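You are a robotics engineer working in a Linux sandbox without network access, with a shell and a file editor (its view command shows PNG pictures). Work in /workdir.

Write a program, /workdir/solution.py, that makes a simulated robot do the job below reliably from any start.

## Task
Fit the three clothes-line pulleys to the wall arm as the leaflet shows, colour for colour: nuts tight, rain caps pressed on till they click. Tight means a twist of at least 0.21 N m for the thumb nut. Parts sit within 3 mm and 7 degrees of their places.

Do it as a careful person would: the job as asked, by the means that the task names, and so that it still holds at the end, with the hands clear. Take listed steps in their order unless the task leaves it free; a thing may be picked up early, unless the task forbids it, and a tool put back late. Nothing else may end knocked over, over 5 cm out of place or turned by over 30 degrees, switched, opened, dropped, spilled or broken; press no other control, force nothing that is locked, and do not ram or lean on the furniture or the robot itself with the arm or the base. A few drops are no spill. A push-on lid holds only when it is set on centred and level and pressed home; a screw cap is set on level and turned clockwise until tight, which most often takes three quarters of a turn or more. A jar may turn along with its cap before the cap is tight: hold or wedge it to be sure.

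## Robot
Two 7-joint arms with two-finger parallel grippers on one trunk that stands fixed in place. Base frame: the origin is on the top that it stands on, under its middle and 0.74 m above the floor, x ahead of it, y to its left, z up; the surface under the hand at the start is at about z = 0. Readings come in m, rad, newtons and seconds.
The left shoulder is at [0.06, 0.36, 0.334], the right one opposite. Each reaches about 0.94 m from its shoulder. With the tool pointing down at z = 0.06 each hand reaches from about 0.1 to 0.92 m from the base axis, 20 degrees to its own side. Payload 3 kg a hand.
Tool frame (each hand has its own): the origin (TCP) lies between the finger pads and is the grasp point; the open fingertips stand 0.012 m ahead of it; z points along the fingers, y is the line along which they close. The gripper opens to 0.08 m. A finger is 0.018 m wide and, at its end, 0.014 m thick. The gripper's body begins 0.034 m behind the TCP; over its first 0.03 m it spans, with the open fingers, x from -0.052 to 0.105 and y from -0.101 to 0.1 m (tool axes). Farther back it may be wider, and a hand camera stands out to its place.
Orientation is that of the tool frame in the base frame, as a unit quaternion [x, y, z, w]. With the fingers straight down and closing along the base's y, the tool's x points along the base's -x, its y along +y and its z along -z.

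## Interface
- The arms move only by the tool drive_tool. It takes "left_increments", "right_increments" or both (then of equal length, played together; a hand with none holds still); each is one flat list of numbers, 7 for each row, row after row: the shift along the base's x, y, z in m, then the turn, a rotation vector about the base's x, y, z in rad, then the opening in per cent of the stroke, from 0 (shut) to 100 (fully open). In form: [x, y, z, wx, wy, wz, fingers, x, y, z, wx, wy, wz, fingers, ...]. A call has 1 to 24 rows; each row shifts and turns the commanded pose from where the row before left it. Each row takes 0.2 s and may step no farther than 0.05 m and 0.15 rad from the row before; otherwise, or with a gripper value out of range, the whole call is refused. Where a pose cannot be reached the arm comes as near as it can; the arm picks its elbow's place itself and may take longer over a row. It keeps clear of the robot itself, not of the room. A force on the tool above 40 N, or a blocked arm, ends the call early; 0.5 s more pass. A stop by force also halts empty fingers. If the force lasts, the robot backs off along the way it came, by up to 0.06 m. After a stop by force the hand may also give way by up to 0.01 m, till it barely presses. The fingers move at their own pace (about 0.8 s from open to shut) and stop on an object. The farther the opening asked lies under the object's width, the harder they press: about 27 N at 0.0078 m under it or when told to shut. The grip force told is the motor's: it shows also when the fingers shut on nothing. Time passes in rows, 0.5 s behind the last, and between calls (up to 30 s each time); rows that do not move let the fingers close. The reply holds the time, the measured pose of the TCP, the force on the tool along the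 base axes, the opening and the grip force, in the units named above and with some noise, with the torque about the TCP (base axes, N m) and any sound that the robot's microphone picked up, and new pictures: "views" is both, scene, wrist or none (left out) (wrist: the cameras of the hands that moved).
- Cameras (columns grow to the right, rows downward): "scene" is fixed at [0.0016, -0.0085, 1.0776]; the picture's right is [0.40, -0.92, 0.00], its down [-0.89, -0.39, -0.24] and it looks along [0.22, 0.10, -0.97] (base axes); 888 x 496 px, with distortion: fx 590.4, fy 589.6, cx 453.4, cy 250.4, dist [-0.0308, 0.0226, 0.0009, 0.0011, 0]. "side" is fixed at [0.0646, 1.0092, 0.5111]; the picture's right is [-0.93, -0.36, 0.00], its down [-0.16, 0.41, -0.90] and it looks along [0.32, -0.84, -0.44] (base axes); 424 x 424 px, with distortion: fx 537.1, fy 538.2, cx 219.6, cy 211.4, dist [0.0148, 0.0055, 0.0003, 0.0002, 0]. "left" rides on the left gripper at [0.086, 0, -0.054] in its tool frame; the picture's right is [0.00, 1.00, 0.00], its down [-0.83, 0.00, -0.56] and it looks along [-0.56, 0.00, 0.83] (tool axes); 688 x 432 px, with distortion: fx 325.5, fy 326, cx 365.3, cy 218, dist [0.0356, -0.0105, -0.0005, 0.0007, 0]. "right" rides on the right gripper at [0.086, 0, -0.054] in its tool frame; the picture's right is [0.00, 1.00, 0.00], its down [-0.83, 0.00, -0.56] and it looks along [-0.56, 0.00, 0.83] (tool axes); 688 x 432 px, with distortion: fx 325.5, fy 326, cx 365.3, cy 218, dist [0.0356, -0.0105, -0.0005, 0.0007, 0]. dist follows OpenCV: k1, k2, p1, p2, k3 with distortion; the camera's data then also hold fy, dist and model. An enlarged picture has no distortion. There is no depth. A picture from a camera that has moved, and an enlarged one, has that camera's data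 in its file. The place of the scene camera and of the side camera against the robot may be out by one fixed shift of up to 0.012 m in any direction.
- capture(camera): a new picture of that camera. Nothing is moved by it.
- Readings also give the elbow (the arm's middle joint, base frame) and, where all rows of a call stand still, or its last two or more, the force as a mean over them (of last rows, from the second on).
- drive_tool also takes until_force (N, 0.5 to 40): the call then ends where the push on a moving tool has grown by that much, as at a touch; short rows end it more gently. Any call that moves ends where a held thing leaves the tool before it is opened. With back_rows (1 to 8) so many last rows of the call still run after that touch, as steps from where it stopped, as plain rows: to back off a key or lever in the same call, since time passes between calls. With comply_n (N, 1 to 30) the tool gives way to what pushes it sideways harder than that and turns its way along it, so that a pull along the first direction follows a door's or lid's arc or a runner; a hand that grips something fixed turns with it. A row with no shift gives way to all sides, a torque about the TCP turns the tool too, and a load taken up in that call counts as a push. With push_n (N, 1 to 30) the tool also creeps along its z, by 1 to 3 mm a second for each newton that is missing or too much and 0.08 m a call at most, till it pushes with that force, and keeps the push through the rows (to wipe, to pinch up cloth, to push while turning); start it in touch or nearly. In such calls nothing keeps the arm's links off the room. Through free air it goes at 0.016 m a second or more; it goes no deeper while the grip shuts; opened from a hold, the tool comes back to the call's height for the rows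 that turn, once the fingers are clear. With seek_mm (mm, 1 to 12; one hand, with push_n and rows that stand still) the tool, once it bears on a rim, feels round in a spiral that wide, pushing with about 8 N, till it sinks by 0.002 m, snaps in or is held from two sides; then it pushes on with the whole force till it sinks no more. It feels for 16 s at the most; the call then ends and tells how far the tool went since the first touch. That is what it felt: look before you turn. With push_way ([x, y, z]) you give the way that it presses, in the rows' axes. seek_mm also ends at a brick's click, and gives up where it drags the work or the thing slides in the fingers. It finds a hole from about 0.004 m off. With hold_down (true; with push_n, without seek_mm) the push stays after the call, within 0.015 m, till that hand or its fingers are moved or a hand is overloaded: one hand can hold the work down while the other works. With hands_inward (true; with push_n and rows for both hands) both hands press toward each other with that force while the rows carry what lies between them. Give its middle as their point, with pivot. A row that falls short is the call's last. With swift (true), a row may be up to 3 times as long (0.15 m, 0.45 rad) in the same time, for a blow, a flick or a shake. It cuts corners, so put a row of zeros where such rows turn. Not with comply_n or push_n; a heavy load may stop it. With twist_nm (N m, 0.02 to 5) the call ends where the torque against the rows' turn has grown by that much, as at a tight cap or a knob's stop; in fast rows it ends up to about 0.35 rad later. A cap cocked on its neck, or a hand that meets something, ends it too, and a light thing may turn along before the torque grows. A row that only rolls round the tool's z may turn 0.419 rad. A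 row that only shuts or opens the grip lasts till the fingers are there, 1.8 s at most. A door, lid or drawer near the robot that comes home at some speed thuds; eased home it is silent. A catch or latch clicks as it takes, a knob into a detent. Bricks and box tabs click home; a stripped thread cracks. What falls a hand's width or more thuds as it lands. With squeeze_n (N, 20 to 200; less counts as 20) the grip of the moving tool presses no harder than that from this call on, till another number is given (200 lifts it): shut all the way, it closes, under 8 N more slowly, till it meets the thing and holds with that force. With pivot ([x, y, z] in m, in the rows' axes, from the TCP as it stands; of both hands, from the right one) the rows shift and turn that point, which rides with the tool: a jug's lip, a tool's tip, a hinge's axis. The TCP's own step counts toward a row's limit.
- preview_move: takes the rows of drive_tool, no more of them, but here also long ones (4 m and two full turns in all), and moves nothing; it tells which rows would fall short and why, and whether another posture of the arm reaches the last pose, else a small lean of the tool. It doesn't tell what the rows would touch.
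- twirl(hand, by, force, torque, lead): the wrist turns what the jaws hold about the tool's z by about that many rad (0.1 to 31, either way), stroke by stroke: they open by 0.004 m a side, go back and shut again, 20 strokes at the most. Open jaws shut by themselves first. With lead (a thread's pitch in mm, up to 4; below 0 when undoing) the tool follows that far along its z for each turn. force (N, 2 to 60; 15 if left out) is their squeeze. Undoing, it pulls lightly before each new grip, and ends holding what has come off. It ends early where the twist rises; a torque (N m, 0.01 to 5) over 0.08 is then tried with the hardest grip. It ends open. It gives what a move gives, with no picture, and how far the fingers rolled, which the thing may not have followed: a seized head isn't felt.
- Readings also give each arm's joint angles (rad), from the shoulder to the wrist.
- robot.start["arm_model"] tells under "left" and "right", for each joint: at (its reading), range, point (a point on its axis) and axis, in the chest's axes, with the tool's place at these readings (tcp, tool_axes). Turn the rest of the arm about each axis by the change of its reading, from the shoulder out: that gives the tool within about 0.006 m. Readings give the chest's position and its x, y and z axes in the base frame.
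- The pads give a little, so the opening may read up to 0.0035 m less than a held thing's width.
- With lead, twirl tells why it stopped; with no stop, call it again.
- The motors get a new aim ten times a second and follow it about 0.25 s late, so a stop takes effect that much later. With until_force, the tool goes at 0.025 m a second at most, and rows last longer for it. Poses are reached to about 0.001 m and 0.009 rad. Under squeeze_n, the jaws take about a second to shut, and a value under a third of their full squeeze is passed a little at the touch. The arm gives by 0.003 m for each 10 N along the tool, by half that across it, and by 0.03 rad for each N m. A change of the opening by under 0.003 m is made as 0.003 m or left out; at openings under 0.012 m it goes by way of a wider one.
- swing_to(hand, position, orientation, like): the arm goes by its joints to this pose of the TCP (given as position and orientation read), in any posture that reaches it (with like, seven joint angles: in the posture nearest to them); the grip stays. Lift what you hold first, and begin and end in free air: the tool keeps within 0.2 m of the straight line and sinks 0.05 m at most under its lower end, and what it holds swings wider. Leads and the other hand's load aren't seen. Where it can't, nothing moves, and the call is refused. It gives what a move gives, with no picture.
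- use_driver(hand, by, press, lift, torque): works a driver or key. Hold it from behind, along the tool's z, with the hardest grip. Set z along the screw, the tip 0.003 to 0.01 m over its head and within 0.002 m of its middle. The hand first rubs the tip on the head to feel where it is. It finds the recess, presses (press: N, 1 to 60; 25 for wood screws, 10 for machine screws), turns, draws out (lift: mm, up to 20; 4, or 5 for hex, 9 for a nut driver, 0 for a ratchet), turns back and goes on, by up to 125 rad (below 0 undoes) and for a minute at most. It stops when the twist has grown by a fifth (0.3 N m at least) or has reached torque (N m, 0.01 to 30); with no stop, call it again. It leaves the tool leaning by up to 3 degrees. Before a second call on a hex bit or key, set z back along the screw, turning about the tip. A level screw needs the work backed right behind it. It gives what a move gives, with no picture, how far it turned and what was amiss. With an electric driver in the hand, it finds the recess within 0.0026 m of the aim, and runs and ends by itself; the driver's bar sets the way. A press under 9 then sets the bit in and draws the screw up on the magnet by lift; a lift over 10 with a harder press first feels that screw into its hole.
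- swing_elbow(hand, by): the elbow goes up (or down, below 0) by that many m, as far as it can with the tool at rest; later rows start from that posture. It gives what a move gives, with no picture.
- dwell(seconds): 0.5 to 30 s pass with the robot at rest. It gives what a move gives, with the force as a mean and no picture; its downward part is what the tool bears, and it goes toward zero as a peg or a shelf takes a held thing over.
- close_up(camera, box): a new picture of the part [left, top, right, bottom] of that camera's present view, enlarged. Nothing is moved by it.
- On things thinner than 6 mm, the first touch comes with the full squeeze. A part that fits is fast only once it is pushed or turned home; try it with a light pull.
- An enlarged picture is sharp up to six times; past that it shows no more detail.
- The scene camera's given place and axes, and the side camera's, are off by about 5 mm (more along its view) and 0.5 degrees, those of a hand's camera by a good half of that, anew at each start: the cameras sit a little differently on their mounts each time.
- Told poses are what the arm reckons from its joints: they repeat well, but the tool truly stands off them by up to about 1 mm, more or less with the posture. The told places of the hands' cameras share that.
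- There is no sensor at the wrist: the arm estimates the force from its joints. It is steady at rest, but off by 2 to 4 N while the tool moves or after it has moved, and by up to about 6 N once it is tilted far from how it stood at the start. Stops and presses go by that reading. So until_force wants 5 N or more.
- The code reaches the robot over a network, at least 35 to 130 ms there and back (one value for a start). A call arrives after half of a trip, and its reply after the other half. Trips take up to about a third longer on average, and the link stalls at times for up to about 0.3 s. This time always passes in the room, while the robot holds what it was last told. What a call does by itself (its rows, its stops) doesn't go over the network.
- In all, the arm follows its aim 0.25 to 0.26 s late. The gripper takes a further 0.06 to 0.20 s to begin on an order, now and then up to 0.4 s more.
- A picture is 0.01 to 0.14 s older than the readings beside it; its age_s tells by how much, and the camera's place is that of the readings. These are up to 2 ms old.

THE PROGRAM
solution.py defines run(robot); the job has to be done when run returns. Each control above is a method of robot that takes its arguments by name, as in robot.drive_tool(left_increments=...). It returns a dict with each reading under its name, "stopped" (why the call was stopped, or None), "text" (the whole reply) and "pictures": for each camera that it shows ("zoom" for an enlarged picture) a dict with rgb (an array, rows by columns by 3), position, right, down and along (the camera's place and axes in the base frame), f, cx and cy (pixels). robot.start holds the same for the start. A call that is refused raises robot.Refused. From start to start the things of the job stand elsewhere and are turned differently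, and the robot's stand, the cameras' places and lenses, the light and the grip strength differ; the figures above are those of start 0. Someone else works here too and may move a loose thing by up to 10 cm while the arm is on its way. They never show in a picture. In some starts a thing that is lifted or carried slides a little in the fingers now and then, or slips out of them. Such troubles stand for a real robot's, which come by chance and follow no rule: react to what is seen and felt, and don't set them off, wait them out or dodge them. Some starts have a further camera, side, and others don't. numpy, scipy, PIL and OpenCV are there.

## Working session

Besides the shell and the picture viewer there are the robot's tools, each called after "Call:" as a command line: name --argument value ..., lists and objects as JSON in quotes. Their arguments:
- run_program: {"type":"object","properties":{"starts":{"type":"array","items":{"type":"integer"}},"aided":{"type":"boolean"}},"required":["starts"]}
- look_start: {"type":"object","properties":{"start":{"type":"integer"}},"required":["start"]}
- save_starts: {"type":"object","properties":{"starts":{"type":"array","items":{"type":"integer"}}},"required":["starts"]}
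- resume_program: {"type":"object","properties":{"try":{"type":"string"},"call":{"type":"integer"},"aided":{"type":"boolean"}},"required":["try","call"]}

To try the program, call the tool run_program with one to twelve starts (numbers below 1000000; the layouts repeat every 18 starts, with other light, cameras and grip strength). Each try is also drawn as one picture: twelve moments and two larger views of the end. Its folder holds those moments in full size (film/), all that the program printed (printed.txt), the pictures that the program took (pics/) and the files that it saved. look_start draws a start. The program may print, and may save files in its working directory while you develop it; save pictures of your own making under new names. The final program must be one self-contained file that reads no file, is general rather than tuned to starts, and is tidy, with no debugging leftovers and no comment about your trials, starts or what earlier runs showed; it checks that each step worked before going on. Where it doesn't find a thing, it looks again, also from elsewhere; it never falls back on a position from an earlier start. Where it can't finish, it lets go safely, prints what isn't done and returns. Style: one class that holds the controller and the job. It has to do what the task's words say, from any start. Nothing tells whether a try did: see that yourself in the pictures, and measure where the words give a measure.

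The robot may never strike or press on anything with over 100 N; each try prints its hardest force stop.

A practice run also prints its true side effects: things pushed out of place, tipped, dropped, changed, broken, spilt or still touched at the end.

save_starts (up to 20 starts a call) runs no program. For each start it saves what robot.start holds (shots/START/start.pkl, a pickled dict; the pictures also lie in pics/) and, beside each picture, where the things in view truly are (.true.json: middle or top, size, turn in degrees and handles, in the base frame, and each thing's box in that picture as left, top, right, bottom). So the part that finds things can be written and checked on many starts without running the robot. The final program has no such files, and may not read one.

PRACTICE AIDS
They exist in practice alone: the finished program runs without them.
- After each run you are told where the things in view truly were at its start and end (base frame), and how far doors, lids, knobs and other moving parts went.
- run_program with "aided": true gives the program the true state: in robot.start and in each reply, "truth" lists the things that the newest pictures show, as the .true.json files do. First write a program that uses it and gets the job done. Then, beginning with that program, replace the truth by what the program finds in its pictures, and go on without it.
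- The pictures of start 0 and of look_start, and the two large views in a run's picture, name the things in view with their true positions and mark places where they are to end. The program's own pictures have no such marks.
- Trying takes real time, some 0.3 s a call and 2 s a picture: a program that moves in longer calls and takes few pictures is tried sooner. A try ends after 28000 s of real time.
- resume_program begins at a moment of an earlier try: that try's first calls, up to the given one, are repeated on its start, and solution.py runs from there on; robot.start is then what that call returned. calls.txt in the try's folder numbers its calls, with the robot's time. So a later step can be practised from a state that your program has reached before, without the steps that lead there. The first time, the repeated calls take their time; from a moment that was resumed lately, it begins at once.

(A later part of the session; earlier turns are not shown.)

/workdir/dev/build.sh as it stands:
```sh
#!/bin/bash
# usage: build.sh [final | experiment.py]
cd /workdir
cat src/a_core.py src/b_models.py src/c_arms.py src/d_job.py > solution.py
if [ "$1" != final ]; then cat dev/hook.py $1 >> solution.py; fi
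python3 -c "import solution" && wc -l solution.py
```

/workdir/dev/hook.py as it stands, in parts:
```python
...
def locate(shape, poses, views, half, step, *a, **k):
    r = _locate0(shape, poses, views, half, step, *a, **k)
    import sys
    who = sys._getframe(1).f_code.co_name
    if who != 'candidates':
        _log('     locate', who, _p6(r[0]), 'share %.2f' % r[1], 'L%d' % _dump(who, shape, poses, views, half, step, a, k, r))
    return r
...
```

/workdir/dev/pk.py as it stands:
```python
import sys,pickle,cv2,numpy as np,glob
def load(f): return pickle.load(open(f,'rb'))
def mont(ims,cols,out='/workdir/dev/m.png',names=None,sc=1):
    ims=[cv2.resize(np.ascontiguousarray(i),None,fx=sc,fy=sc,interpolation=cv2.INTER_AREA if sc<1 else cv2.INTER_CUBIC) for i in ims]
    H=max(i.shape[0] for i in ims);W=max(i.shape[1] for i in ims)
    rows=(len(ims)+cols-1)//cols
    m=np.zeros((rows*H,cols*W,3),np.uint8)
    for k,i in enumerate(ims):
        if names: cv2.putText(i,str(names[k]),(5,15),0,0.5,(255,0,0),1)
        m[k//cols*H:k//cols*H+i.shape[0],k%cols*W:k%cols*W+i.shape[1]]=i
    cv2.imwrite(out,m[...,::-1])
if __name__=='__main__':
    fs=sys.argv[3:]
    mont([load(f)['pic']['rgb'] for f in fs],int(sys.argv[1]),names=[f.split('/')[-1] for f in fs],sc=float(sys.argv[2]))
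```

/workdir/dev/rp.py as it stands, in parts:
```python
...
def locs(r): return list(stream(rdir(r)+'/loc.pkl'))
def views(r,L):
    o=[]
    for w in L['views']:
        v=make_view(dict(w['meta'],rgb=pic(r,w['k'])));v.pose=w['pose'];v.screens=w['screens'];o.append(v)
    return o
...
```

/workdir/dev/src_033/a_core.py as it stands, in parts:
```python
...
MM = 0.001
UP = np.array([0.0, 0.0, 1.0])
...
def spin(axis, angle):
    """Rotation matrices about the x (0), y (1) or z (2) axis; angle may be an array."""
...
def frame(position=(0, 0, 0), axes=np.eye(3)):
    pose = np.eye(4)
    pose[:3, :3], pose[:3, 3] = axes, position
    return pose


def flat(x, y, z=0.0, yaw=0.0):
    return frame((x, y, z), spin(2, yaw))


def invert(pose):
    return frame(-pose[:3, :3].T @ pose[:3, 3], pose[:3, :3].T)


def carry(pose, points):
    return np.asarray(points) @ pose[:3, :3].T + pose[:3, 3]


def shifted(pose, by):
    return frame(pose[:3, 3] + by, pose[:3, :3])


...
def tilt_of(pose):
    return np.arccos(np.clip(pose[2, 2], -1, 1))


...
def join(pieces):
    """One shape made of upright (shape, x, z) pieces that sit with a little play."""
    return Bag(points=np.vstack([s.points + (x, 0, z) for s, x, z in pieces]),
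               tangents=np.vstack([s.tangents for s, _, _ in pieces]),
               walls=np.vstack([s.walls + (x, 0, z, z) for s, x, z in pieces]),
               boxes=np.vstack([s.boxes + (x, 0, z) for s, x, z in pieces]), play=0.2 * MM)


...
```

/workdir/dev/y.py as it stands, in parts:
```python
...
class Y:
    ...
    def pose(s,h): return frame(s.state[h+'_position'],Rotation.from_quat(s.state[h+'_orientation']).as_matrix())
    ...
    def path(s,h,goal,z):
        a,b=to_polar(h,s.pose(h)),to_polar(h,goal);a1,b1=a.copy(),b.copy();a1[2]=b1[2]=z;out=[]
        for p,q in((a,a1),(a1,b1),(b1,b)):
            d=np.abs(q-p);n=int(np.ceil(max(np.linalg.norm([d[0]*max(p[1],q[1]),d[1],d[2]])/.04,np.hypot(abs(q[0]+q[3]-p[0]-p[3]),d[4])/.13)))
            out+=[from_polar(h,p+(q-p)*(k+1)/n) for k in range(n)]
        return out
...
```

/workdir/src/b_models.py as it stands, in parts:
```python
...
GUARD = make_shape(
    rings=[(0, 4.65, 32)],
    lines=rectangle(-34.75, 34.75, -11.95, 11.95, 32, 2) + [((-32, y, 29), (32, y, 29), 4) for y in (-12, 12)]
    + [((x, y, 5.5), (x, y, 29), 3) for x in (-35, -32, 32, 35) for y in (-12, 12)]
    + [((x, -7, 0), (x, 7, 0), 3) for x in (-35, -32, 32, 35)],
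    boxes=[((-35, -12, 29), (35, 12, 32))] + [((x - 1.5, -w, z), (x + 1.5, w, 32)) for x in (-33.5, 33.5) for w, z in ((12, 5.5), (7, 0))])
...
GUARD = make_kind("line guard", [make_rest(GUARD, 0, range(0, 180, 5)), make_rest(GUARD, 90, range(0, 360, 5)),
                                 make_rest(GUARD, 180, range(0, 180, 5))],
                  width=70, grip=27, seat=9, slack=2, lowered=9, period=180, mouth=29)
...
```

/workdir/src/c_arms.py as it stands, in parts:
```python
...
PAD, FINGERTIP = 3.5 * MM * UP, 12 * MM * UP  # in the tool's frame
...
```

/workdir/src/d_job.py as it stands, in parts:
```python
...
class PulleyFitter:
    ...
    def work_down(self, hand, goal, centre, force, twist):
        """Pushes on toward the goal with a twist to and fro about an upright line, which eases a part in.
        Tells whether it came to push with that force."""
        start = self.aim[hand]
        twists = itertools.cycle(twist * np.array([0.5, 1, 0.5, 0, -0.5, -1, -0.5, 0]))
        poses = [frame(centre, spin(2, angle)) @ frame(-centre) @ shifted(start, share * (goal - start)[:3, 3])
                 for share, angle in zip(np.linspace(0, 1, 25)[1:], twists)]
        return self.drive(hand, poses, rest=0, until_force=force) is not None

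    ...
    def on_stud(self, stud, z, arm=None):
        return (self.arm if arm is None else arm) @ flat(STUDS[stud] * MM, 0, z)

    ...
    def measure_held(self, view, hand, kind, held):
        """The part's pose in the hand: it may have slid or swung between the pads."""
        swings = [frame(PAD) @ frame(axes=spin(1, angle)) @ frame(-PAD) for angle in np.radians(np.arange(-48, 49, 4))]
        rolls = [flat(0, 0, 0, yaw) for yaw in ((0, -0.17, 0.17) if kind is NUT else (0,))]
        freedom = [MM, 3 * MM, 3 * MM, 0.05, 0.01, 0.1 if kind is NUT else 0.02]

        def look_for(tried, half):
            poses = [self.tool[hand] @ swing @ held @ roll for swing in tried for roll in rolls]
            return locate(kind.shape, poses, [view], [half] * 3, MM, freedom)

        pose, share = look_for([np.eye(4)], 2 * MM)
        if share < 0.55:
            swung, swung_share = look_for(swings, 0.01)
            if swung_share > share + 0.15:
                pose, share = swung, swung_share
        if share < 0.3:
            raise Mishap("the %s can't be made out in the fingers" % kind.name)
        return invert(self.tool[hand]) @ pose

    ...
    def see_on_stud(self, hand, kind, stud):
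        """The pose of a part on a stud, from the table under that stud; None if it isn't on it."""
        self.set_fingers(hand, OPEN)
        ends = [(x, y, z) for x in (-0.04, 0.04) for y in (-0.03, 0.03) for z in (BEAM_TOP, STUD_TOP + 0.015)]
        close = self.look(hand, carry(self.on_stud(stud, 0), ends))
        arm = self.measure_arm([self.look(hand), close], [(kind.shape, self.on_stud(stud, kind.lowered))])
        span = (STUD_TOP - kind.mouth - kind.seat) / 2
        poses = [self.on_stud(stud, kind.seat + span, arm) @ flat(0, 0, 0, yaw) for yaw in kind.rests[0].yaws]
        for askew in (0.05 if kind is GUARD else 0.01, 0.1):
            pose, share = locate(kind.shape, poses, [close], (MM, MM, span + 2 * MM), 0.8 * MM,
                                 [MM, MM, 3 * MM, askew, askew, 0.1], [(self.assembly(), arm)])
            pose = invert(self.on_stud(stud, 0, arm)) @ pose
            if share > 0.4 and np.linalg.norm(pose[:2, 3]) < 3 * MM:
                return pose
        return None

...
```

Call:
resume_program --try "033_start58" --call 213

```text
start 58: the program ran to its end; ended at 412 s after 24 calls; force stops 0; side effects: none; picture: runs/035_start58/film.png
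truly, at the start (base frame, m): wall arm middle [0.342, 0.06, 0.034], turned -89.0 degrees; axle bush middle [0.231, 0.328, 0.016], turned -89.0 degrees; green pulley middle [0.413, 0.419, 0.013], turned -89.0 degrees; line guard middle [0.226, -0.219, 0.02], turned 2.0 degrees; axle bush middle [0.323, 0.33, 0.016], turned -89.0 degrees; red pulley middle [0.229, 0.415, 0.013], turned -89.0 degrees; line guard middle [0.325, -0.215, 0.02], turned 2.0 degrees; axle bush middle [0.415, 0.333, 0.016], turned -89.0 degrees; blue pulley middle [0.321, 0.417, 0.013], turned -89.0 degrees; line guard middle [0.424, -0.211, 0.02], turned 2.0 degrees; thumb nut middle [0.235, -0.278, 0.011], turned -88.0 degrees; rain cap middle [0.238, -0.332, 0.013], turned -88.0 degrees; thumb nut middle [0.327, -0.275, 0.011], turned -88.0 degrees; rain cap middle [0.33, -0.329, 0.013], turned -88.0 degrees; thumb nut middle [0.419, -0.271, 0.011], turned -88.0 degrees; rain cap middle [0.421, -0.325, 0.013], turned -88.0 degrees
truly, at the end (base frame, m): wall arm middle [0.341, 0.06, 0.034], turned -89.0 degrees; green pulley middle [0.34, 0.134, 0.027], turned 176.0 degrees; line guard middle [0.343, -0.065, 0.025], turned -89.0 degrees; red pulley middle [0.342, 0.034, 0.027], turned -137.0 degrees; line guard middle [0.342, 0.035, 0.025], turned -89.0 degrees; blue pulley middle [0.344, -0.066, 0.027], turned 165.0 degrees; line guard middle [0.339, 0.134, 0.025], turned -89.0 degrees; thumb nut middle [0.419, -0.271, 0.011], turned -88.0 degrees; rain cap middle [0.421, -0.325, 0.013], turned -88.0 degrees; yellow spares tray middle [0.327, -0.267, 0.007], turned -88.0 degrees; pulley leaflet middle [0.619, 0.065, 0.133], turned -91.0 degrees; yellow parts tray middle [0.322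, 0.382, 0.007], turned -89.0 degrees; green spares tray middle [0.532, 0.24, -0.121], turned -90.0 degrees
[3, 3, 3]
```

```bash
cd /workdir; cut -c1-210 runs/035_start58/log.txt | head -70
```

```text
> make_fast (line guard, 2) [2/1]
> see_on_stud (right, line guard, 2) [2/1]
   #1 t380 r n2 d[0. 0. 0.] w0.00 g100  -> [344.7 -65.  115. ] F [-0.7, 0.5, -0.9] Tz -0.26 gap 80.0 0.1  
   #2 close_up [219, 247, 513, 432] P1 
   #3 capture  P2 
     locate measure_arm [341.6  34.6  -1.3   0.   -0.  -88.8] share 0.69 L1
     locate see_on_stud [344.8 -65.3  11.3   0.   -0.6 -88.5] share 0.67 L2
< see_on_stud [ 0.   1.2 12.5  0.4 -0.4  0.3]
> put_again (line guard, 2, [ 0.   1.2 12.5  0.4 -0.4  0.3]) [7/2]
> choose (line guard, (.), (2)) [7/2]
   #4 preview every row is in reach
< choose plan(right line guard None stud 2 polar [ 46. 409.  43. -45.  -0.])
   #5 t385 r n11 d[ -1.3  -0.6 -32. ] w-0.00 g100  -> [343.2 -66.   83.1] F [-0.7, 0.1, 0.0] Tz 0.04 gap 80.0 0.1  
   #6 t386 r n2 d[  0.   0. -15.] w0.00 g100  -> [343.5 -66.1  67.7] F [-1.8, 1.3, 1.2] Tz 0.18 gap 80.0 0.0  
   #7 t388 r n8 d[  0.   0. -25.] w0.00 g100 {'until_force': 8} -> [343.4 -65.8  42.6] F [0.7, -1.4, 1.7] Tz 0.12 gap 80.0 0.0  
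   #8 t390 r n2 d[0. 0. 0.] w0.00 g0 {'squeeze_n': 30} -> [343.4 -65.9  42.5] F [0.8, -1.0, 1.8] Tz 0.11 gap 69.8 25.9  
   #9 t394 r n20 d[ 0.  0. 72.] w0.00 g0 {'until_force': 15} -> [343.5 -65.6 114.7] F [0.2, 0.5, -0.6] Tz -0.05 gap 69.8 25.5  
> put (right, 2) [54/2]
> line_up (right, 2) [54/2]
   #10 t396 r n2 d[-1.  -0.2  1.8] w-0.01 g0  -> [342.6 -65.6 117.1] F [-0.9, 0.1, -1.9] Tz -0.16 gap 69.8 25.8  
   #11 close_up [170, 149, 565, 397] P3 
> measure_held (., right, line guard, [  -1.2   -0.    30.5 -126.9  126.9   -0. ]) [58/2]
     locate look_for [340.5 -66.4  85.6  -2.    0.4 -90. ] share 0.25 L3
     locate look_for [337.1 -66.3  87.2  -9.7   9.2 -87.7] share 0.74 L4
< measure_held [   5.2   -0.2   29.6  120.3 -122.   -12.4]
   #12 t397 r n3 d[ 0.   0.3 -0.4] w-0.01 g0  -> [342.3 -65.6 116.8] F [-0.7, -0.1, -0.9] Tz 0.07 gap 69.8 26.2  
   #13 close_up [147, 114, 586, 390] P4 
> measure_held (., right, line guard, [   5.2   -0.2   29.6  120.3 -122.   -12.4]) [64/2]
     locate look_for [343.1 -66.1  86.6  -0.2  -0.2 -88.7] share 0.78 L5
< measure_held [   5.    -0.1   29.7  120.3 -122.1  -12.1]
   #14 capture  P5 
     locate measure_arm [341.7  33.9  -0.7   0.    0.  -88.4] share 0.81 L6
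< line_up [342.9 -65.5  29.2  -0.6 168.5   0. ]
> thread_on (right, line guard, [342.7 -65.5  29.2  -0.6 168.5   0. ]) [66/3]
   #15 t399 r n2 d[  0.   -0.3 -15.9] w-0.00 g0  -> [341.8 -65.7 100.7] F [1.2, 0.5, -0.1] Tz 0.0 gap 69.8 26.0  
   #16 t401 r n9 d[  0.   0. -29.] w0.00 g0 {'until_force': 9} -> [342.3 -65.6  71.4] F [-0.5, 0.4, 1.5] Tz -0.04 gap 69.8 26.4  
   #17 t404 r n9 d[ 0.  0. -8.] w0.00 g0 {'until_force': 7} -> [342.6 -65.4  63.7] F [-0.4, -1.0, -0.5] Tz -0.01 gap 69.8 25.1  
   #18 t407 r n12 d[  0.    0.  -26.8] w0.00 g0 {'until_force': 9} -> [342.7 -65.3  38.4] F [0.3, -1.1, 5.3] Tz 0.13 gap 69.8 26.2  
< thread_on True
> let_go (right) [101/3]
   #19 t408 r n2 d[0.  0.  1.6] w0.00 g0  -> [342.7 -65.2  38.4] F [0.6, -0.3, 1.6] Tz 0.16 gap 69.8 25.5  
   #20 t409 r n2 d[0. 0. 0.] w0.00 g100  -> [342.7 -65.2  38.3] F [-0.2, -0.7, 1.5] Tz 0.13 gap 79.8 0.1  
   #21 t410 r n5 d[ 0.   0.  76.7] w0.00 g100  -> [342.5 -65.3 115. ] F [1.0, 0.6, -1.9] Tz 0.13 gap 79.8 0.1  
> see_on_stud (right, line guard, 2) [115/3]
   #22 t411 r n2 d[0. 0. 0.] w0.00 g100  -> [342.5 -65.4 115. ] F [1.4, 0.3, -1.8] Tz 0.12 gap 79.8 0.1  
   #23 close_up [186, 96, 546, 322] P6 
   #24 capture  P7 
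     locate measure_arm [342.1  34.   -1.4   0.    0.  -88.6] share 0.80 L7
     locate see_on_stud [344.1 -65.9   7.6   0.1  -0.2 -89.2] share 0.86 L8
< see_on_stud [ 0.1  0.2  8.8  0.2 -0.1 -0.5]
< make_fast True
```

```bash
cd /workdir; cat > dev/x/tilt_chk.py <<'E'
import sys;sys.path.insert(0,'/workdir/dev')
from rp import *
from multiprocessing import Pool
def one(r):
    out=[]
    for L in locs(r):
        if L['who']=='see_on_stud' and len(L['shape'].points)==len(GUARD.shape.points):
            vs=views(r,L);top=frame(GUARD.height*UP)
            base=L['poses'][0]
            res=[]
            for t in (-0.3,-0.2,-0.1,0.1,0.2,0.3):
                ps=[base@top@frame(axes=spin(0,t))@invert(top)@flat(0,0,0,y) for y in (0,)]
                p,s=locate(L['shape'],ps,vs,L['half'],L['step'],*L['a'],**L['kw']);res.append((round(s,2),round(np.degrees(tilt_of(p))),round(p[2,3]*1000,1)))
            out.append('%s L%d lvl %.2f z%.1f | %s'%(r[-10:],L['i'],L['r'][1],L['r'][0][2,3]*1000,max([x for x in res if x[1]>5] or [0])))
    return out
if __name__=='__main__':
    for o in Pool(4).map(one,sorted(glob.glob('/workdir/runs/033_*'))+['/workdir/runs/035_start58']): print('\n'.join(o))
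E
time python3 dev/x/tilt_chk.py
```

```text
35_start58 L2 lvl 0.67 z11.3 | (np.float64(0.93), 12, np.float64(12.7))
35_start58 L8 lvl 0.86 z7.6 | (np.float64(0.45), 7, np.float64(8.8))
real	0m2.442s
user	0m2.172s
sys	0m0.241s
```

```bash
cd /workdir; python3 - <<'E'
import sys;sys.path.insert(0,'/workdir/dev')
from rp import *
import collections
print(collections.Counter(L['who'] for L in locs('033_start37')))
E
```

```text
Counter({'measure_arm': 41, 'measure_held': 30, 'height_on_stud': 24, 'pick': 15, 'calibrate': 4, 'spot_parts': 4, 'spot_tray': 2, 'find_arm': 1, 'read_leaflet': 1})
```

```bash
cd /workdir; sed -i "s/L\['who'\]=='see_on_stud'/L['who'] in ('see_on_stud','height_on_stud')/; s/res.append((round(s,2),round(np.degrees(tilt_of(p))),round(p\[2,3\]\*1000,1)))/res.append((round(float(s),2),round(np.degrees(tilt_of(p))),round(float(p[2,3])*1000,1)))/" dev/x/tilt_chk.py; time python3 dev/x/tilt_chk.py
```

```text
33_start37 L62 lvl 0.81 z8.2 | (0.41, 11, 8.3)
33_start37 L68 lvl 0.81 z8.2 | (0.57, 6, 8.5)
33_start37 L74 lvl 0.91 z8.0 | (0.45, 6, 8.4)
33_start41 L65 lvl 0.79 z8.1 | (0.64, 6, 8.5)
33_start41 L71 lvl 0.83 z8.3 | (0.51, 6, 8.6)
33_start41 L77 lvl 0.78 z8.2 | (0.64, 6, 8.2)
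33_start43 L62 lvl 0.82 z7.6 | (0.55, 7, 8.0)
33_start43 L68 lvl 0.79 z7.5 | (0.58, 6, 7.8)
33_start43 L74 lvl 0.81 z7.0 | (0.56, 6, 7.3)
33_start45 L62 lvl 0.76 z8.6 | (0.58, 6, 8.9)
33_start45 L68 lvl 0.78 z8.5 | (0.61, 6, 8.8)
33_start45 L74 lvl 0.69 z8.9 | (0.48, 11, 8.6)
33_start49 L62 lvl 0.79 z8.0 | (0.55, 6, 8.4)
33_start49 L68 lvl 0.80 z8.2 | (0.56, 6, 8.4)
33_start49 L74 lvl 0.70 z8.9 | (0.43, 11, 7.0)
33_start50 L62 lvl 0.83 z7.1 | (0.51, 6, 7.8)
33_start50 L68 lvl 0.68 z7.8 | (0.51, 17, 10.5)
33_start50 L74 lvl 0.89 z7.5 | (0.53, 11, 7.9)
33_start53 L64 lvl 0.79 z8.2 | (0.62, 6, 8.4)
33_start53 L70 lvl 0.83 z7.8 | (0.55, 6, 8.3)
33_start53 L76 lvl 0.81 z8.1 | (0.46, 6, 7.6)
33_start54 L65 lvl 0.79 z8.3 | (0.59, 6, 8.4)
33_start54 L71 lvl 0.83 z7.9 | (0.45, 6, 7.7)
33_start54 L77 lvl 0.81 z8.2 | (0.61, 6, 8.5)
33_start56 L62 lvl 0.79 z8.4 | (0.56, 6, 8.2)
33_start56 L68 lvl 0.83 z8.0 | (0.56, 6, 8.2)
33_start56 L74 lvl 0.78 z8.1 | (0.55, 6, 8.5)
33_start57 L64 lvl 0.75 z7.6 | (0.43, 6, 7.4)
33_start57 L70 lvl 0.78 z7.2 | (0.61, 6, 7.3)
33_start57 L76 lvl 0.84 z6.6 | (0.5, 6, 6.4)
33_start58 L63 lvl 0.89 z7.7 | (0.58, 6, 8.3)
33_start58 L69 lvl 0.92 z7.9 | (0.6, 6, 8.5)
33_start58 L77 lvl 0.62 z11.4 | (0.88, 12, 11.9)
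33_start58 L79 lvl 0.52 z15.6 | (0.37, 11, 11.0)
33_start58 L81 lvl 0.53 z13.1 | (0.53, 6, 12.2)
33_start58 L83 lvl 0.56 z8.1 | (0.36, 11, 11.0)
33_start64 L63 lvl 0.77 z8.9 | (0.54, 6, 9.3)
33_start64 L69 lvl 0.70 z7.4 | (0.65, 6, 8.2)
33_start64 L75 lvl 0.90 z6.9 | (0.59, 11, 7.4)
35_start58 L2 lvl 0.67 z11.3 | (0.93, 12, 12.7)
35_start58 L8 lvl 0.86 z7.6 | (0.45, 7, 8.8)
real	0m13.518s
user	0m24.323s
sys	0m0.557s
```

```bash
cd /workdir; python3 - <<'E'
p='src/d_job.py';s=open(p).read()
old=s[s.index("        poses = [self.on_stud(stud, kind.seat + span, arm) @ flat(0, 0, 0, yaw)"):s.index("        for askew in (0.05 if kind is GUARD")]
new='''        top = kind.height * UP
        poses = [self.on_stud(stud, kind.seat + span, arm) @ flat(0, 0, 0, yaw) @ about(top, spin(0, tilt))
                 for yaw in kind.rests[0].yaws for tilt in ((0, -0.2, 0.2) if kind is GUARD else (0,))]
'''
s=s.replace(old,new)
s=s.replace("if share > 0.4 and np.linalg.norm(pose[:2, 3]) < 3 * MM:","if share > 0.4 and np.linalg.norm(carry(pose, top)[:2]) < 3 * MM:")
s=s.replace("swings = [frame(PAD) @ frame(axes=spin(1, angle)) @ frame(-PAD) for angle","swings = [about(PAD, spin(1, angle)) for angle")
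s=s.replace("poses = [frame(centre, spin(2, angle)) @ frame(-centre) @ shifted(","poses = [about(centre, spin(2, angle)) @ shifted(")
open(p,'w').write(s)
p='src/a_core.py';s=open(p).read()
s=s.replace('''def invert(pose):''','''def about(point, axes):
    """The motion that turns round a point."""
    return frame(point - axes @ point, axes)


def invert(pose):''')
open(p,'w').write(s)
E
cat > dev/x/tilt_chk.py <<'E'
import sys;sys.path.insert(0,'/workdir/dev')
from rp import *
from multiprocessing import Pool
def one(r):
    out=[]
    for L in locs(r):
        if L['who'] in ('see_on_stud','height_on_stud') and len(L['shape'].points)==len(GUARD.shape.points):
            vs=views(r,L);top=GUARD.height*UP
            ps=[p@about(top,spin(0,t)) for p in L['poses'] for t in (0,-.2,.2)]
            p,s=locate(L['shape'],ps,vs,L['half'],L['step'],*L['a'],**L['kw'])
            out.append('L%d %.2f>%.2f t%.0f top%.1f;'%(L['i'],L['r'][1],s,np.degrees(tilt_of(p)),carry(p,GUARD.skin)[:,2].max()*1000-32))
    return r[-7:]+' '+' '.join(out)
if __name__=='__main__':
    for o in Pool(4).map(one,sorted(glob.glob('/workdir/runs/033_*'))+['/workdir/runs/035_start58']): print(o)
E
time python3 dev/x/tilt_chk.py
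```

```text
start37 L62 0.81>0.81 t1 top8.5; L68 0.81>0.81 t1 top8.5; L74 0.91>0.91 t1 top8.2;
start41 L65 0.79>0.79 t1 top8.4; L71 0.83>0.83 t1 top8.5; L77 0.78>0.78 t1 top8.4;
start43 L62 0.82>0.82 t1 top7.9; L68 0.79>0.79 t1 top7.7; L74 0.81>0.81 t1 top7.4;
start45 L62 0.76>0.76 t1 top8.9; L68 0.78>0.78 t1 top8.8; L74 0.69>0.68 t1 top9.1;
start49 L62 0.79>0.79 t1 top8.3; L68 0.80>0.80 t1 top8.6; L74 0.70>0.69 t1 top9.0;
start50 L62 0.83>0.83 t0 top7.3; L68 0.68>0.68 t0 top7.9; L74 0.89>0.89 t1 top7.8;
start53 L64 0.79>0.79 t0 top8.4; L70 0.83>0.83 t1 top8.0; L76 0.81>0.81 t0 top8.1;
start54 L65 0.79>0.79 t1 top8.5; L71 0.83>0.83 t1 top8.2; L77 0.81>0.81 t1 top8.4;
start56 L62 0.79>0.79 t1 top8.5; L68 0.83>0.83 t1 top8.2; L74 0.78>0.78 t1 top8.3;
start57 L64 0.75>0.72 t0 top7.6; L70 0.78>0.78 t0 top7.3; L76 0.84>0.84 t1 top6.8;
start58 L63 0.89>0.89 t0 top8.0; L69 0.92>0.92 t0 top8.1; L77 0.62>0.81 t12 top14.6; L79 0.52>0.52 t0 top15.9; L81 0.53>0.53 t1 top13.7; L83 0.56>0.56 t1 top8.6;
start64 L63 0.77>0.77 t0 top9.0; L69 0.70>0.70 t0 top7.5; L75 0.90>0.90 t0 top7.1;
start58 L2 0.67>0.93 t12 top14.6; L8 0.86>0.86 t0 top7.7;
real	0m5.182s
user	0m8.254s
sys	0m0.625s
```

```bash
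cd /workdir; dev/build.sh; rm -rf dev/src_036; cp -r src dev/src_036; grep -c STATE= solution.py
```

```text
1448 solution.py
0
```

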